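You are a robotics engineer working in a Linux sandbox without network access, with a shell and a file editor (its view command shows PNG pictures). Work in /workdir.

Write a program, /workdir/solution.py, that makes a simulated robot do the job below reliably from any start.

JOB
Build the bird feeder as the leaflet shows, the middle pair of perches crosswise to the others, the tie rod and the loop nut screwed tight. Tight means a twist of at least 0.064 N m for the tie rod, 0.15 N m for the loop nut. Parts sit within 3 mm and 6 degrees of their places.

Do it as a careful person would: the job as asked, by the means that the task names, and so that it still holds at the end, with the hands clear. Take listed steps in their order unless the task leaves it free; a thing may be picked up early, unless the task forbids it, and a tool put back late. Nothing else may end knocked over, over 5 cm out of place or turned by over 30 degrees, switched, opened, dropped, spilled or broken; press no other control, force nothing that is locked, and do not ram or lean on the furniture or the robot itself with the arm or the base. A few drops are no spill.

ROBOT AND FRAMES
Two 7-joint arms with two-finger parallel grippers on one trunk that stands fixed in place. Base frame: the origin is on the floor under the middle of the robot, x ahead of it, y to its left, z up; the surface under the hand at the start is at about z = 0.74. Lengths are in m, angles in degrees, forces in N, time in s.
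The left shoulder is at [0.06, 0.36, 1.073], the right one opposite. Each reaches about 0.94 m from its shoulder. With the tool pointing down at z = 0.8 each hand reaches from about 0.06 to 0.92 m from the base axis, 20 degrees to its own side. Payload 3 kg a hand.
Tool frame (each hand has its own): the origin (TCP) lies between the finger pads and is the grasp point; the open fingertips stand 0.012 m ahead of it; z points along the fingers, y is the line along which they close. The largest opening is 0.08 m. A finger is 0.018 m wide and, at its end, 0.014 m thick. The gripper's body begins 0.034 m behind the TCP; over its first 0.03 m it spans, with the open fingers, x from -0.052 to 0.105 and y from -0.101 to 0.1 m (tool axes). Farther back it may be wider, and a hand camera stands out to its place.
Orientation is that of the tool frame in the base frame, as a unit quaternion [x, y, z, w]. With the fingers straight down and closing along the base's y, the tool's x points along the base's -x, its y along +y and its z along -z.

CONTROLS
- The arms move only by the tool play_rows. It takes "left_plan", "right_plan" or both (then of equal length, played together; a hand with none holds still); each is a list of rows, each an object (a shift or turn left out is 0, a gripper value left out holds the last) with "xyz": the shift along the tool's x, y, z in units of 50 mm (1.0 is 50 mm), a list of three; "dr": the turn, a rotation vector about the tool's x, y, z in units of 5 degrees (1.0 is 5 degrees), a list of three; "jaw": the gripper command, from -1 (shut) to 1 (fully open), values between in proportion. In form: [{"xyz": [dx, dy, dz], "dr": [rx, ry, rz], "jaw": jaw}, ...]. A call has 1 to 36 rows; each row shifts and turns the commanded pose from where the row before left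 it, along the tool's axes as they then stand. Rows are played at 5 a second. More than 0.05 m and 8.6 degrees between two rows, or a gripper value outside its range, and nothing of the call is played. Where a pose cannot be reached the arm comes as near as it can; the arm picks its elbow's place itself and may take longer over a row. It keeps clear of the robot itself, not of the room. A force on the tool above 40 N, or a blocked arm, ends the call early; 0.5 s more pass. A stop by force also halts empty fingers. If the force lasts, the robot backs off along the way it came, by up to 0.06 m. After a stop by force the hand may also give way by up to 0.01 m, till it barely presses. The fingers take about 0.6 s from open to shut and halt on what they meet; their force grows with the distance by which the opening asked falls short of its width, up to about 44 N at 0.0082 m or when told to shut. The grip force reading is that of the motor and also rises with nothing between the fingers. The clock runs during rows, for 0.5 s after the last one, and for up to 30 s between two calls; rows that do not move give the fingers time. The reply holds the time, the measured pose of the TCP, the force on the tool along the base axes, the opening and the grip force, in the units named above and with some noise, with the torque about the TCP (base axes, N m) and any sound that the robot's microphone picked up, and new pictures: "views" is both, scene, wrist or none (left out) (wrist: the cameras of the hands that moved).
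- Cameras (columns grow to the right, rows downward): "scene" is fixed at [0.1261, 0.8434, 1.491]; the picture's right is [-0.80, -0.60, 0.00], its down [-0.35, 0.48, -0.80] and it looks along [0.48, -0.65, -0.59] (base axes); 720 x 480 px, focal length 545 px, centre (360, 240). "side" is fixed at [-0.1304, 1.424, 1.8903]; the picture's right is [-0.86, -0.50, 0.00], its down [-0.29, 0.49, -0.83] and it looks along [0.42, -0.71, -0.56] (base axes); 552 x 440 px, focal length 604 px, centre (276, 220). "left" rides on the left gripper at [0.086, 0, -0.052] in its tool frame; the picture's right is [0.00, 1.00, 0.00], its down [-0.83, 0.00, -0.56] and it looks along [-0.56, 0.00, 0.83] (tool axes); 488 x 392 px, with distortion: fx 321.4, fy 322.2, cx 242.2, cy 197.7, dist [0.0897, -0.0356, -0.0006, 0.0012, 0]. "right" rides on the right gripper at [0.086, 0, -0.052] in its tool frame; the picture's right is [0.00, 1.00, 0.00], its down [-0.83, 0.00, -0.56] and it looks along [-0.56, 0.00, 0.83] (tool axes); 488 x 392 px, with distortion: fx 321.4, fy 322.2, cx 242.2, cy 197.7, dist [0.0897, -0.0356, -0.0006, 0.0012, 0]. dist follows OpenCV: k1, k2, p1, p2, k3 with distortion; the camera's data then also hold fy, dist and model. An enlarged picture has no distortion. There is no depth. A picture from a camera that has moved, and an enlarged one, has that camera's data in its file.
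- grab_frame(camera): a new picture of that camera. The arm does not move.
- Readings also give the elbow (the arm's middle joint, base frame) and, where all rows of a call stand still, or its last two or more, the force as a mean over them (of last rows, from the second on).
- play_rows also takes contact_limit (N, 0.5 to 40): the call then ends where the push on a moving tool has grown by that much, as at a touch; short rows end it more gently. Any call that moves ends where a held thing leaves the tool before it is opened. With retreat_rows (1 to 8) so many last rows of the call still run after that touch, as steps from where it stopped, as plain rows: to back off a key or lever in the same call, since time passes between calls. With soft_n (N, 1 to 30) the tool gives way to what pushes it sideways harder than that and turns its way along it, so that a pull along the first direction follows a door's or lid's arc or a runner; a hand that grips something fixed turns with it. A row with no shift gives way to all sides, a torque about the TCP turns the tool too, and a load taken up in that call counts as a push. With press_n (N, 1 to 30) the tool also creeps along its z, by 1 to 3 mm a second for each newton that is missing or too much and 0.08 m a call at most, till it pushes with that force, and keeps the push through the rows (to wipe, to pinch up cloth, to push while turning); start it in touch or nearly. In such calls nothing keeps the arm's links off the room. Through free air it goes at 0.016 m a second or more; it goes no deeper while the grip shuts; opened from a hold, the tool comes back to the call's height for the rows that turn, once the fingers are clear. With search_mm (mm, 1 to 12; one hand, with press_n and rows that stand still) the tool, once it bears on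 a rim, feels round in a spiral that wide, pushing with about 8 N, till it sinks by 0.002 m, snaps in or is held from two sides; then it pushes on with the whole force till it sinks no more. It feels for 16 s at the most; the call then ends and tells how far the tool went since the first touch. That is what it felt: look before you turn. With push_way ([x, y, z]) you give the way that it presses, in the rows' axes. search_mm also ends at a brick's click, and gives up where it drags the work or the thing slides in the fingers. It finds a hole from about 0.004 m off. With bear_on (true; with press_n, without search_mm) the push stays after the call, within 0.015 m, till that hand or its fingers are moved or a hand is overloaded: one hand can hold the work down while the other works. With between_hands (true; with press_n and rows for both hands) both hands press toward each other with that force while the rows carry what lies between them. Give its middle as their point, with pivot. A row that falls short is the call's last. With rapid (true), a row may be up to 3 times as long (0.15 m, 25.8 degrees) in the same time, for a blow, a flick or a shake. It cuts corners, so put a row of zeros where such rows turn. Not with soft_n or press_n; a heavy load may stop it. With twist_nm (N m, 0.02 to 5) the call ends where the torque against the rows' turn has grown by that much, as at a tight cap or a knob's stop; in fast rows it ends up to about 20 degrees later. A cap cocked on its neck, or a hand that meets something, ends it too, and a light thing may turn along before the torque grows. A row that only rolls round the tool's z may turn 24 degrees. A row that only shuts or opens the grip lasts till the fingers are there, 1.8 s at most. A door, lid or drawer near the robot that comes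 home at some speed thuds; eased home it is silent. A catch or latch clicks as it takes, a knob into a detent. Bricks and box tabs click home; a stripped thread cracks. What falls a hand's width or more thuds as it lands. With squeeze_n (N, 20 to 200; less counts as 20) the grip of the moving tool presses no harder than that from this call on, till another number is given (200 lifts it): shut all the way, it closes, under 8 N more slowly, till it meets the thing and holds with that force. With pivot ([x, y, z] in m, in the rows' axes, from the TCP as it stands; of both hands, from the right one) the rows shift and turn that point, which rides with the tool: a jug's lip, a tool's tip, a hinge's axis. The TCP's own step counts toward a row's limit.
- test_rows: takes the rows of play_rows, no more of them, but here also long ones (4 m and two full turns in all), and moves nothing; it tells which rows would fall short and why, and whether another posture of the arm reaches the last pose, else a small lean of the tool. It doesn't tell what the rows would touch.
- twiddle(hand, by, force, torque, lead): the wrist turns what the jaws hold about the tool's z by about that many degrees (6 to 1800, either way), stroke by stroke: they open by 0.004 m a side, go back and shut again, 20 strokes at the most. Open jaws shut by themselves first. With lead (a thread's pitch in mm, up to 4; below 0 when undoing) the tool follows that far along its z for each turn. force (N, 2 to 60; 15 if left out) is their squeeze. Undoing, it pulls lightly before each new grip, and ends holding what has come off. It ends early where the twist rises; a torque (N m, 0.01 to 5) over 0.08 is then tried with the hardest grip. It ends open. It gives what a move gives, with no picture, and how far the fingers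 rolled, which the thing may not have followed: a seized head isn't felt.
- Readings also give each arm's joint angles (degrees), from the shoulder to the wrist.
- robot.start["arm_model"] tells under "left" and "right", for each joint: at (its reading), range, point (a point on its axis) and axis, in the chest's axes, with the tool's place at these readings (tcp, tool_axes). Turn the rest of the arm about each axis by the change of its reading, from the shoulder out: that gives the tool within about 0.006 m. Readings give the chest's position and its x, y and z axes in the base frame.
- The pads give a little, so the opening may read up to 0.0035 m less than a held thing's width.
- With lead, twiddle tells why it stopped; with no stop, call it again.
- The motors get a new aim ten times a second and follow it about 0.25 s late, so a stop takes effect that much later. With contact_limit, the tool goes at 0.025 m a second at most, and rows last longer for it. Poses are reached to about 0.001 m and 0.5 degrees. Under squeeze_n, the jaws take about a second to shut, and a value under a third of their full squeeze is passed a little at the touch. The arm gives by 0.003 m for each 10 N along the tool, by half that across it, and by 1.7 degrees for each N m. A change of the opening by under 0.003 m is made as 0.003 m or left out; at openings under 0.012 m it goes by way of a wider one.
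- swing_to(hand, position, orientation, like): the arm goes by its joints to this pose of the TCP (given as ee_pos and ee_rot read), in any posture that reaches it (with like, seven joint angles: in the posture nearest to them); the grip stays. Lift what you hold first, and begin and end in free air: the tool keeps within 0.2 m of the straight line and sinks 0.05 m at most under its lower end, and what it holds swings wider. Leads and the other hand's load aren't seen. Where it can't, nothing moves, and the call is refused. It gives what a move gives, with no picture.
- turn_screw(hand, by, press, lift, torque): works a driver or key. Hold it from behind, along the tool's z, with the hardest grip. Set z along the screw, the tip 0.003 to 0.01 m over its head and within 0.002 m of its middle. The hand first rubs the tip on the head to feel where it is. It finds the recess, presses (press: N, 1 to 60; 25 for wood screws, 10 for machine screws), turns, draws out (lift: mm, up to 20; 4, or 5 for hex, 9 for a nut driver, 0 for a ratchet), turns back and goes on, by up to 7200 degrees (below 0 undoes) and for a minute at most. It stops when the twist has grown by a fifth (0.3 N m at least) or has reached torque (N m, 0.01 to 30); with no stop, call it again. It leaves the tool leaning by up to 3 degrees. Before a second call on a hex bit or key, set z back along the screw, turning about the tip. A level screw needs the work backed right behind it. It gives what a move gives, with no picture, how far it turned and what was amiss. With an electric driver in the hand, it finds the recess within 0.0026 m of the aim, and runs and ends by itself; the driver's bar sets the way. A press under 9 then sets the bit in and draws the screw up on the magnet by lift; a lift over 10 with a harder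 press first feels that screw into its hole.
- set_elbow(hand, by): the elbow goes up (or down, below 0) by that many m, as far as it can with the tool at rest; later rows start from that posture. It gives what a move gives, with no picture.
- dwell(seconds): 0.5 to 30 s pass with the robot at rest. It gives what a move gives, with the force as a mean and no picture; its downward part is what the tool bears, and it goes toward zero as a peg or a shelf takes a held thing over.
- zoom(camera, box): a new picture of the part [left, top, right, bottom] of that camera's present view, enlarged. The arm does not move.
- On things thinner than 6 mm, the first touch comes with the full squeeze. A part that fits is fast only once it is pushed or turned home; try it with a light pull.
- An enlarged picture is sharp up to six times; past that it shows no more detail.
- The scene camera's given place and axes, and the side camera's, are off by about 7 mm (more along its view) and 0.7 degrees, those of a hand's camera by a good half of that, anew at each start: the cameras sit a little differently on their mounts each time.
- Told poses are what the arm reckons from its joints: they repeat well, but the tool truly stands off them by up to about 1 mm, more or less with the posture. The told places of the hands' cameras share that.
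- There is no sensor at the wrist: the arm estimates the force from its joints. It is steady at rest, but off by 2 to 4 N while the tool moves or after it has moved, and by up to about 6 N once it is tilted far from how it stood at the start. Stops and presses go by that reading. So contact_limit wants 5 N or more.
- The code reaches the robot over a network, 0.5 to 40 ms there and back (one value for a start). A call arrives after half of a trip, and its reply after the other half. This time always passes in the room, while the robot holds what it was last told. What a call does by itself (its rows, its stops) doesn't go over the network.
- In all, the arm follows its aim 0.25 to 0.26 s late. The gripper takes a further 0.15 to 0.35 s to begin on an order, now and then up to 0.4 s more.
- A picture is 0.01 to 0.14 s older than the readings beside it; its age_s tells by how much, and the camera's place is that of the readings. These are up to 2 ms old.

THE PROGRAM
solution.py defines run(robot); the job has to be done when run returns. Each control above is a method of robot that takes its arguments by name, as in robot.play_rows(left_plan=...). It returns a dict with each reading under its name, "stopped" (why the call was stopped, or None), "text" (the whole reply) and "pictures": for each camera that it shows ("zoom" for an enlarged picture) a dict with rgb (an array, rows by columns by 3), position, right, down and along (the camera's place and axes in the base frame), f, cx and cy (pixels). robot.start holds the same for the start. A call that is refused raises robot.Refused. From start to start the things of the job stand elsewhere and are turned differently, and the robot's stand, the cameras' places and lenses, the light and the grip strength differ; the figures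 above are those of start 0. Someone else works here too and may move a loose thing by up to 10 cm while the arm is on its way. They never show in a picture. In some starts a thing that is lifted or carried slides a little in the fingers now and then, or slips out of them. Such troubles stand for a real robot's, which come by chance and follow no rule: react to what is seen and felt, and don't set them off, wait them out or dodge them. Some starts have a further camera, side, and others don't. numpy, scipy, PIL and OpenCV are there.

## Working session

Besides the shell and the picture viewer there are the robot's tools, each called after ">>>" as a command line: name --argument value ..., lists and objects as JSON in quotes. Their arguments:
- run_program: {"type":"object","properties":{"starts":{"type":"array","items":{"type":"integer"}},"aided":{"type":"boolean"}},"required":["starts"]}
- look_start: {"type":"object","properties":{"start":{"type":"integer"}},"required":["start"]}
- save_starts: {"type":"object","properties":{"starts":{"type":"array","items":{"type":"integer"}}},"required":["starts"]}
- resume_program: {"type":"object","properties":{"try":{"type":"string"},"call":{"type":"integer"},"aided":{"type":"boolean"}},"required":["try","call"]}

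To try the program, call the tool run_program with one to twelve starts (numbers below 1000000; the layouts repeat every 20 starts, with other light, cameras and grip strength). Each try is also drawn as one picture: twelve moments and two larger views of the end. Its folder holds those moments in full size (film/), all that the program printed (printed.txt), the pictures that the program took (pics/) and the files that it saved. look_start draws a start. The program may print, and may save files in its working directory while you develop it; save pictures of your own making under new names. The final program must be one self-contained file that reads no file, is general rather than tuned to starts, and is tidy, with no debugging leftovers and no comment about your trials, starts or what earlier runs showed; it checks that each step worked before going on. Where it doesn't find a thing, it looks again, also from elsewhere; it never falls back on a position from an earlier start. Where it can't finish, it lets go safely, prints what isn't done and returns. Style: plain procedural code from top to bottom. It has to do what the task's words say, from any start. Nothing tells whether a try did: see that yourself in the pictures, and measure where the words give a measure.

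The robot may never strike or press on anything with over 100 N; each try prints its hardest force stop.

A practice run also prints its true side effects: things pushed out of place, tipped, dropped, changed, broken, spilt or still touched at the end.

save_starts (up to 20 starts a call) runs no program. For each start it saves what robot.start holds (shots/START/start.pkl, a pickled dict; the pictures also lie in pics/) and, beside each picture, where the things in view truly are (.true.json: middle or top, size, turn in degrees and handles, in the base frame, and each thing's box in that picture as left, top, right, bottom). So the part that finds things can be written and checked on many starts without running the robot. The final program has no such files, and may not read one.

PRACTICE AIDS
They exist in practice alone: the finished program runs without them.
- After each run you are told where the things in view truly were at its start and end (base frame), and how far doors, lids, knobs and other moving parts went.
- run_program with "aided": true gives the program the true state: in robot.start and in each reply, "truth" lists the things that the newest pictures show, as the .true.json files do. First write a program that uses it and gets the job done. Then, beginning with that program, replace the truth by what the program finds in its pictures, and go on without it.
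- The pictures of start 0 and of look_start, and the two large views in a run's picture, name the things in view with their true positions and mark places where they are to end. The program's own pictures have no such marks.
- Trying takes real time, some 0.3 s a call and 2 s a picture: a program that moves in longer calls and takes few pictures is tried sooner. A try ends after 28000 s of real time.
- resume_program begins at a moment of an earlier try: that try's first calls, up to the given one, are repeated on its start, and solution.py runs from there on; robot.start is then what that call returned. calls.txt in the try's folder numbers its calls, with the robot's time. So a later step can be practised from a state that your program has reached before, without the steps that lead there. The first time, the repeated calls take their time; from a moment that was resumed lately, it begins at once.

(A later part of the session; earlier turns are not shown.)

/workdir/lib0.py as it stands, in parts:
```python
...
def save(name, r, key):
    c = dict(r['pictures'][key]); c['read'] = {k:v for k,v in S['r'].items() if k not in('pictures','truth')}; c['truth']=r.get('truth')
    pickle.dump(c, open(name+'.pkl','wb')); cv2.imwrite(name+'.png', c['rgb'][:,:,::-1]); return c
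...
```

View /workdir/v/ends.png

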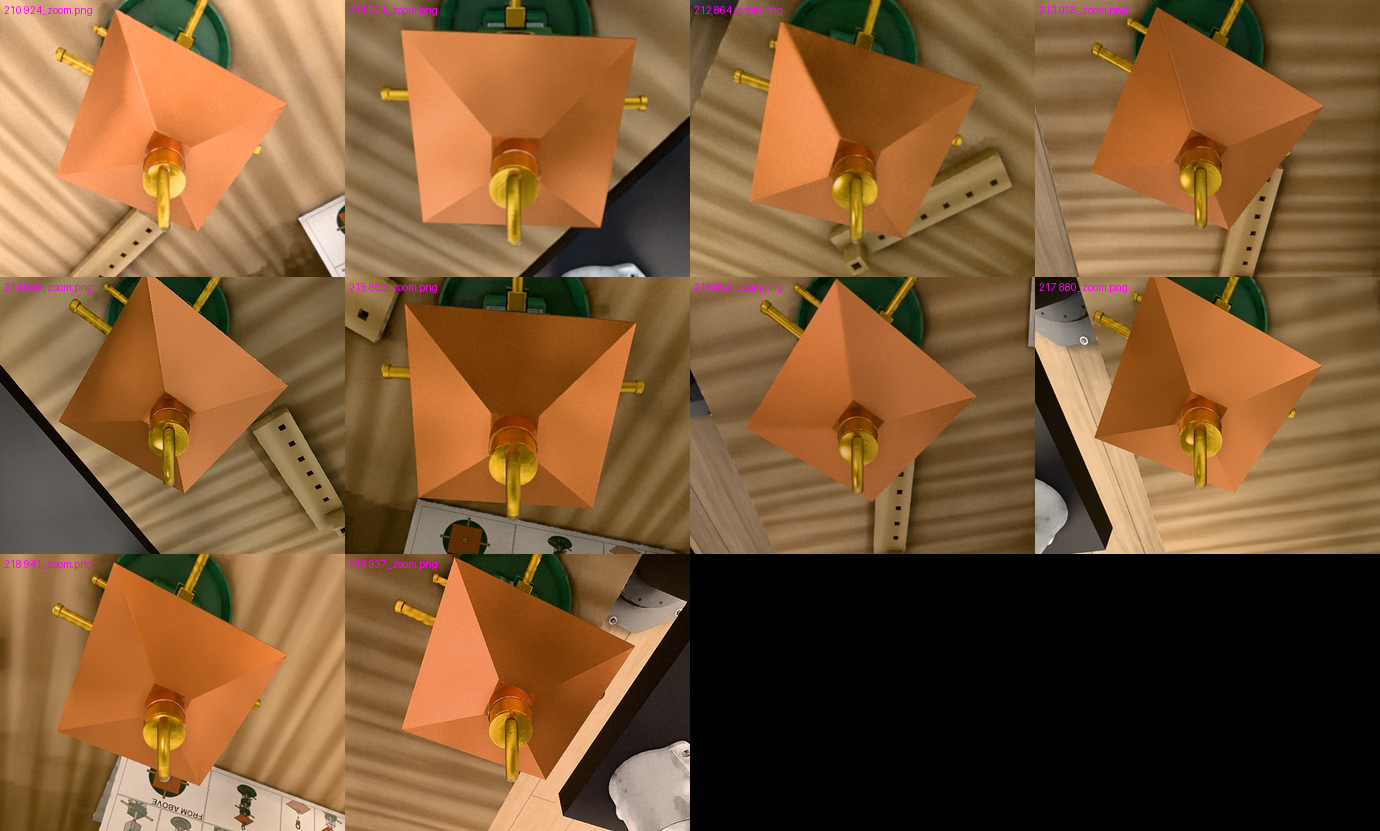

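```bash
cd /workdir && cat > sheet.py <<'EOF'
import sys
from PIL import Image, ImageDraw
items=[]
for a in sys.argv[1:]:
    run,ns=a.split(':')
    items+=[(run,n) for n in ns.split(',')]
cols=4 if len(items)>6 else 3
W=1380//cols;H=W*4//5
sheet=Image.new('RGB',(W*cols,H*((len(items)+cols-1)//cols)))
for i,(run,n) in enumerate(items):
    im=Image.open(f'runs/{run}/pics/{int(n):03d}_zoom.png').convert('RGB'); im.thumbnail((W,H),Image.LANCZOS)
    ImageDraw.Draw(im).text((4,4),run+' '+n,fill=(255,0,255))
    sheet.paste(im,(i%cols*W,i//cols*H))
sheet.save('v/a.png')
EOF
python3 sheet.py 039_start218:56,64,69,70,83,84,103,135 038_start205:56,64,74,75,93,106,108,113; grep -n "def grasp" -A32 solution.py; grep -n "def shut" -A14 solution.py;  grep -n "def release" -A14 solution.py; grep -n "def settle" -A14 solution.py; grep -n "def check_grip" -A22 solution.py; grep -n "has slid" -B14 -A3 solution.py | head -80
```

```text
1627:def grasp(robot, hand, thing, grip):
1628-    shut(robot, hand, 36)
1629-    if not -0.005 < gap(hand) - grip["width"] < 0.003 or gap(hand) < 0.0015:
1630-        set_opening(robot, hand, grip["opening"])
1631-        raise Hitch(f"the fingers have missed the {thing['kind']}")
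1632-    thing.update(hand=hand, grip=grip, width=gap(hand), standing=False, views=[])
1633-    thing["hold"] = thing["first hold"] = inverse(grip["pose"])
1634-    note(STATE["now"])
1635-
1636-
1637-def way_out(robot, hand):
1638-    """Takes a hand back, turned as it is, along the way by which it came in among the things."""
1639-    while STATE.get(("way out", hand)):
1640-        glide(robot, hand, pose(STATE["way out", hand].pop(0)[:3, 3], tool_pose(hand)[:3, :3]), 0.008)
1641-
1642-
1643-def reach_for(robot, thing, way):
1644-    """Brings the open fingers round a part; gives False if a last look calls for another way."""
1645-    hand, grip = way["hand"], way["grip"]
1646-    thing["pose"] = way["place"]
1647-    STATE["troubles"].append((hand, way["place"] @ grip["pose"]))
1648-    set_opening(robot, hand, grip["opening"])
1649-    travel(robot, hand, way["posture"])
1650-    sharpen(robot, hand, thing)
1651-    path = approach(thing["pose"], grip)
1652-    distance, angle = difference(path[0], tool_pose(hand))
1653-    room = hand_room(np.array(path), hand_boxes(grip["opening"]), surroundings()).min()
1654-    if distance > 0.02 or angle > 12 or room < 0.0003:
1655-        return False
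1656-    STATE["way out", hand] = [path[1], path[0]]
1657-    if not (glide(robot, hand, path[1], 0.012) and feel_to(robot, hand, path[-1])):
1658-        raise Hitch(f"the hand can't get to the {thing['kind']}")
1659-    settle(robot, hand, path[-1], 0.0007)
608:def shut(robot, hand, squeeze):
609-    play(robot, hand, [{"jaw": -1.0}], squeeze_n=squeeze)
610-
611-
612-def glide(robot, hand, target, pace=0.02, **options):
613-    """Moves the tool straight to a pose, by pace (m) a row; tells whether it got there."""
614-    start = tool_pose(hand)
615-    distance, angle = difference(start, target)
616-    count = int(max(distance / pace, angle / min(7.0, 500 * pace))) + 1
617-    poses = [between(start, target, k / count) for k in range(count + 1)]
618-    steps = [inverse(a) @ b for a, b in zip(poses, poses[1:])]
619-    rows = [{"xyz": (step[:3, 3] / 0.05).tolist(), "dr": (np.degrees(rotation_vector(step[:3, :3])) / 5).tolist()}
620-            for step in steps]
621-    for first in range(0, count, 36):
622-        reply = play(robot, hand, rows[first:first + 36], **options)
597:def release(robot, hand):
598-    thing = held_by(hand)
599-    thing["hand"] = None
600-    set_opening(robot, hand, thing["grip"]["opening"])
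601-
602-
603-def set_opening(robot, hand, opening):
604-    if abs(gap(hand) - opening) > 0.002:
605-        play(robot, hand, [{"jaw": float(opening / 0.04 - 1)}])
606-
607-
608-def shut(robot, hand, squeeze):
609-    play(robot, hand, [{"jaw": -1.0}], squeeze_n=squeeze)
610-
611-
642:def settle(robot, hand, target, within=0.00025):
643-    """Takes up what is left of the way to a pose."""
644-    for _ in range(3):
645-        distance, angle = difference(tool_pose(hand), target)
646-        if distance < within and angle < 1000 * within:
647-            break
648-        glide(robot, hand, target, 0.004)
649-
650-
651-def swing(robot, hand, joints):
652-    """Swings an arm to a posture; tells whether the robot has taken that way."""
653-    target, start = chain(hand, joints[None])[0][0], posture(hand)
654-    try:
655-        reply = note(robot.swing_to(hand=hand, position=target[:3, 3].tolist(), like=np.degrees(joints).tolist(),
656-                                    orientation=Rotation.from_matrix(target[:3, :3]).as_quat().tolist()))
581:def check_grip(robot, hand):
582-    """Raises a hitch if a held part has slid or slipped out; near the tie rod the fingers may have shut on that."""
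583-    thing, tip = held_by(hand), tool_pose(hand)[:3, 3]
584-    gone = "left the tool" in (STATE["now"]["stopped"] or "") or gap(hand) < 0.002
585-    if not thing or not gone and gap(hand) > thing["width"] - 0.004:
586-        return
587-    thing["width"] = gap(hand)
588-    rod = cloud_of(part for part in things_of("rod") if part.get("built"))
589-    if not gone and np.linalg.norm(rod - tip, axis=1).min() > 0.025:
590-        raise Hitch(f"the {thing['kind']} has slid in the fingers")
591-    release(robot, hand)
592-    forget(thing)
593-    STATE["astray"] = True
594-    raise Hitch(f"the {thing['kind']} has slipped out of the fingers")
595-
596-
597-def release(robot, hand):
598-    thing = held_by(hand)
599-    thing["hand"] = None
600-    set_opening(robot, hand, thing["grip"]["opening"])
601-
602-
603-def set_opening(robot, hand, opening):
568-    STATE["now"] = reply
569-    for thing in filter(None, map(held_by, HANDS)):
570-        thing["pose"] = tool_pose(thing["hand"]) @ thing["hold"]
571-    return reply
572-
573-
574-def play(robot, hand, rows, **options):
575-    try:
576-        return note(robot.play_rows(**{hand + "_plan": rows}, **options))
577-    except robot.Refused as refusal:
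578-        raise Hitch(f"a move was refused: {refusal}")
579-
580-
581-def check_grip(robot, hand):
582:    """Raises a hitch if a held part has slid or slipped out; near the tie rod the fingers may have shut on that."""
583-    thing, tip = held_by(hand), tool_pose(hand)[:3, 3]
584-    gone = "left the tool" in (STATE["now"]["stopped"] or "") or gap(hand) < 0.002
585-    if not thing or not gone and gap(hand) > thing["width"] - 0.004:
586-        return
587-    thing["width"] = gap(hand)
588-    rod = cloud_of(part for part in things_of("rod") if part.get("built"))
589-    if not gone and np.linalg.norm(rod - tip, axis=1).min() > 0.025:
590:        raise Hitch(f"the {thing['kind']} has slid in the fingers")
591-    release(robot, hand)
592-    forget(thing)
593-    STATE["astray"] = True
--
2333-def has_caught(robot, thing, step):
2334-    """Lifts a part a little, and sees whether what it is screwed to comes along."""
2335-    hand, support = thing["hand"], last_built(step["support"])
2336-    low, lifts = tool_pose(hand)[2, 3], 0
2337-    while tool_pose(hand)[2, 3] - low < 0.005 and lifts < 7:
2338-        play(robot, hand, advancing(-0.003))
2339-        lifts += 1
2340-    view = photograph(robot, hand, corners_of([support]))
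2341-    play(robot, hand, advancing(0.003) * lifts)
2342-    motion, share = measure([view], [support], support["pose"], (3, 3, 6, 1.5, 1.5, 5), 10)
2343-    return share < SEEN or (motion @ support["pose"])[2, 3] - support["pose"][2, 3] > 0.0028
2344-
2345-
2346-def meet_thread(robot, thing, step, way):
2347:    """Sets a held part on the mouth of its thread; the height of that touch tells if the tie rod has slid along."""
2348-    kind = thing["kind"]
2349-    place, entry = seat_of(step, way["seat"]), THREADS[kind] / MM
2350-    for _ in range(4):
```

View /workdir/v/a.png

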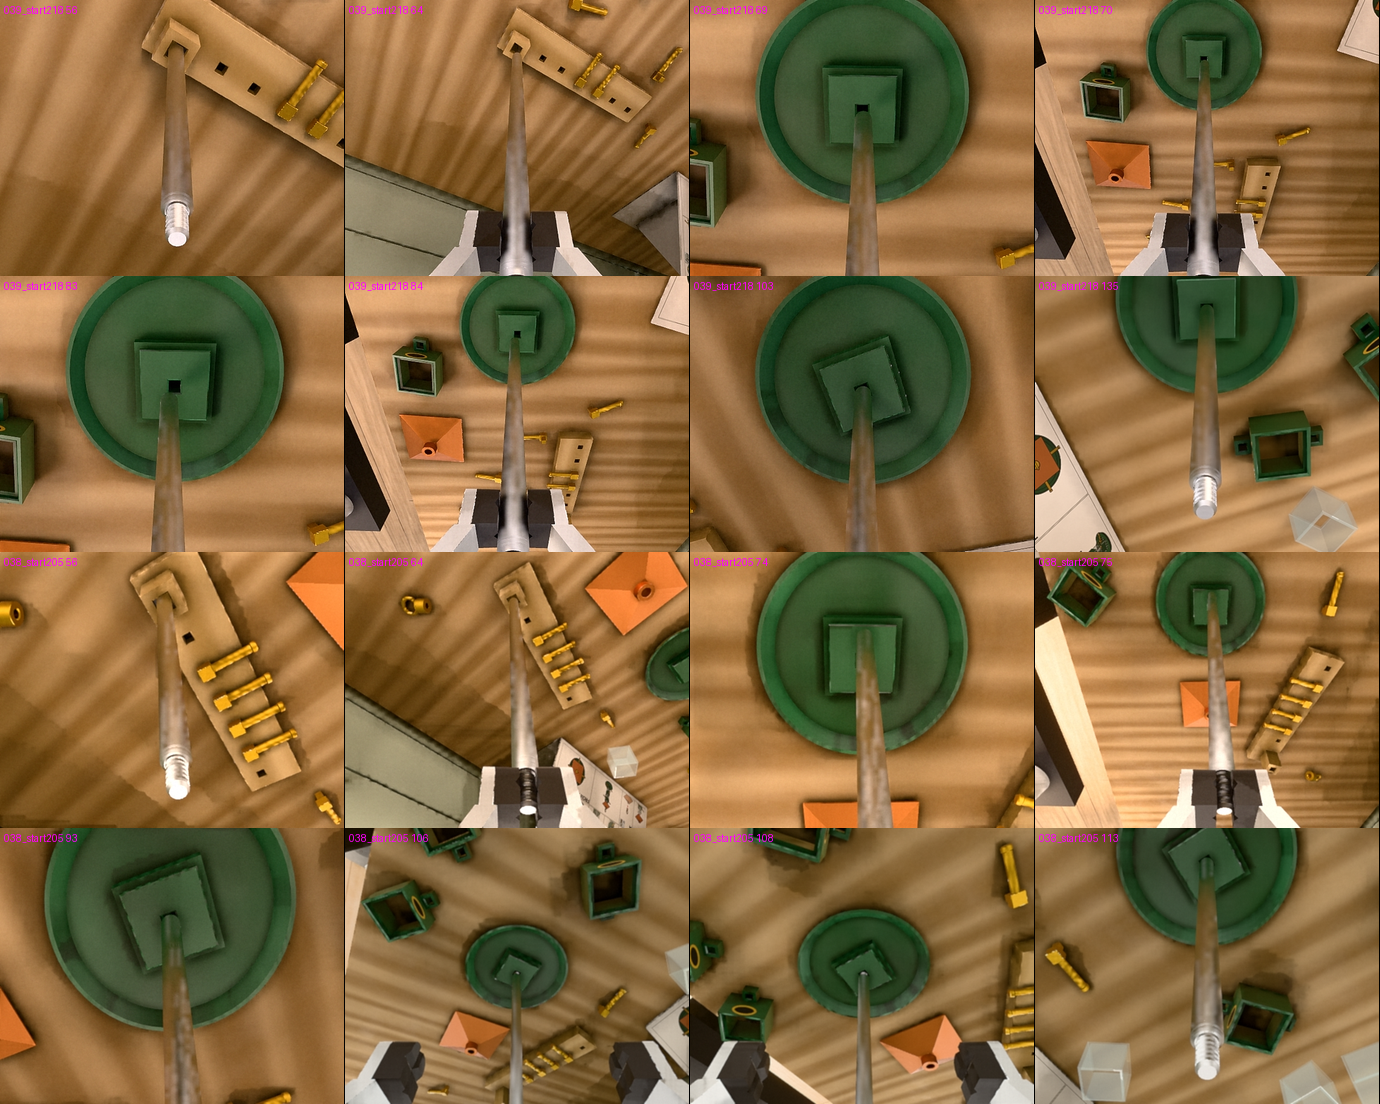

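```bash
cd /workdir && ls runs/038_start206/pics | grep png | sort -n | awk -F_ '$1>780' | tr '\n' ' ' | sed 's/_zoom.png//g'; sed -n '/^def sight_seat/,/^def misfit/p' solution.py
```

```text
783 789 793 794 816 819 820 844 846 847 853 854 876 879 880 905 907 908 913 914 937 941 944 952 955 956 964 967 968 986 1027 1032 1041 1045 1052 1056 1063 1068 1071 def sight_seat(robot, thing, step, seat, watcher=None):
    """Measures a held part and what it is to go on in the same pictures; gives the part's place."""
    support = last_built(step["support"])
    corners = corners_of([thing, support])
    corners = corners[np.linalg.norm(corners - thing["pose"][:3, 3], axis=1) < 0.09]
    views = [photograph(robot, thing["hand"], corners)]
    motion, share = measure(views, [support], support["pose"], (2, 2, 0.8, 0.3, 0.3, 2), 6)
    if share < CLEARLY:
        raise Hitch(f"the {support['kind']} isn't where it was seen")
    move_things(built_things(), upright(motion @ support["pose"]) @ inverse(support["pose"]))
    if watcher:
        views.append(view_on(robot, watcher, support, corners))
    measure_hold(views + ([photograph(robot, thing["hand"])] if thing["kind"] == "rod" else []), thing)
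    return seat_of(step, seat)


def thread_on(robot, thing, place):
    """Lowers a held part over the tie rod's top; the cone and the roof fit closely there."""
    kind, top = thing["kind"], place.copy()
    top[:2, 3] = sight_rod_top(robot, thing)[:2]
    top[2, 3] = TABLE + ROD_TOP - 5 * MM * (kind == "roof")
    line_up(robot, thing, top, 0.018)
    STATE["way out", thing["hand"]] = [shift(z=0.01) @ tool_pose(thing["hand"])]
    if kind in ("cone", "roof"):
        for offset in [np.eye(4)] + [quarter @ shift(0.8 * MM) @ inverse(quarter) for quarter in quarters(4)]:
            if descend(robot, thing, offset @ top, (12, 7, 3, 0, -4, -9, -12, -14, -17, -22)):
                break
            line_up(robot, thing, top, 0.018)
        else:
            raise Hitch(f"the {kind} doesn't go over the tie rod")
    return top


def check_way_down(thing, place):
    """Raises a hitch if the hand's body or the arm would touch something, with a part held as it is now."""
    hand, tree = thing["hand"], surroundings()
    tools = np.array([shift(z=height) @ place @ inverse(thing["hold"])
                      for height in np.linspace(thing["pose"][2, 3] - place[2, 3], 0, 6)])
    postures, reached = solve(hand, tools, [posture(hand)] * len(tools))
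    body = [(frame, half - MM) for frame, half in hand_boxes(gap(hand))[6:]]
    if not reached.all() or arm_room(hand, postures, tree).min() < 0.002 or hand_room(tools, body, tree).min() <= 0:
        raise Hitch(f"the {thing['kind']} has moved in the fingers, and leaves the arm no room")


def set_down(robot, thing, step, way, watcher):
    """Lines a held part up with what it goes on, lowers it into its seat and lets go."""
    hand, kind = thing["hand"], thing["kind"]
    place, entry = seat_of(step, way["seat"]), ENTRIES[kind] / MM
    hover = place @ shift(5 * MM * (kind == "perch"))
    check_way_down(thing, place)
    if not feel_to(robot, hand, shift(z=(entry + 14) * MM) @ hover @ inverse(thing["hold"]), 0.01, 12.0):
        raise Hitch(f"the {kind} has met something on its way down")
    for _ in range(3 * (kind not in ("cone", "roof"))):
        place = sight_seat(robot, thing, step, way["seat"], watcher)
        distance, angle = difference(shift(z=(entry + 12) * MM) @ place, thing["pose"])
        check_way_down(thing, place)
        line_up(robot, thing, place, (entry + 11) * MM)
        if distance < 0.003 and angle < 2:
            break
    descend(robot, thing, place, (entry + 8, entry + 5, entry + 2.5, entry + 0.5, max(entry - 3, 1), 0))
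    if thing["pose"][2, 3] - place[2, 3] > 0.003:
        raise Hitch(f"the {kind} doesn't go into its seat")
    release(robot, hand)
    STATE["astray"] = True
    STATE["way out", hand] = approach(tool_pose(hand), {"pose": np.eye(4)})[1::-1]
    way_out(robot, hand)


def misfit(thing, place):
```

```bash
cd /workdir && python3 sheet.py 038_start206:783,789,793,794,816,819,844,846,847,853,876,879,905,907,908,913
```

```text
(no output)
```

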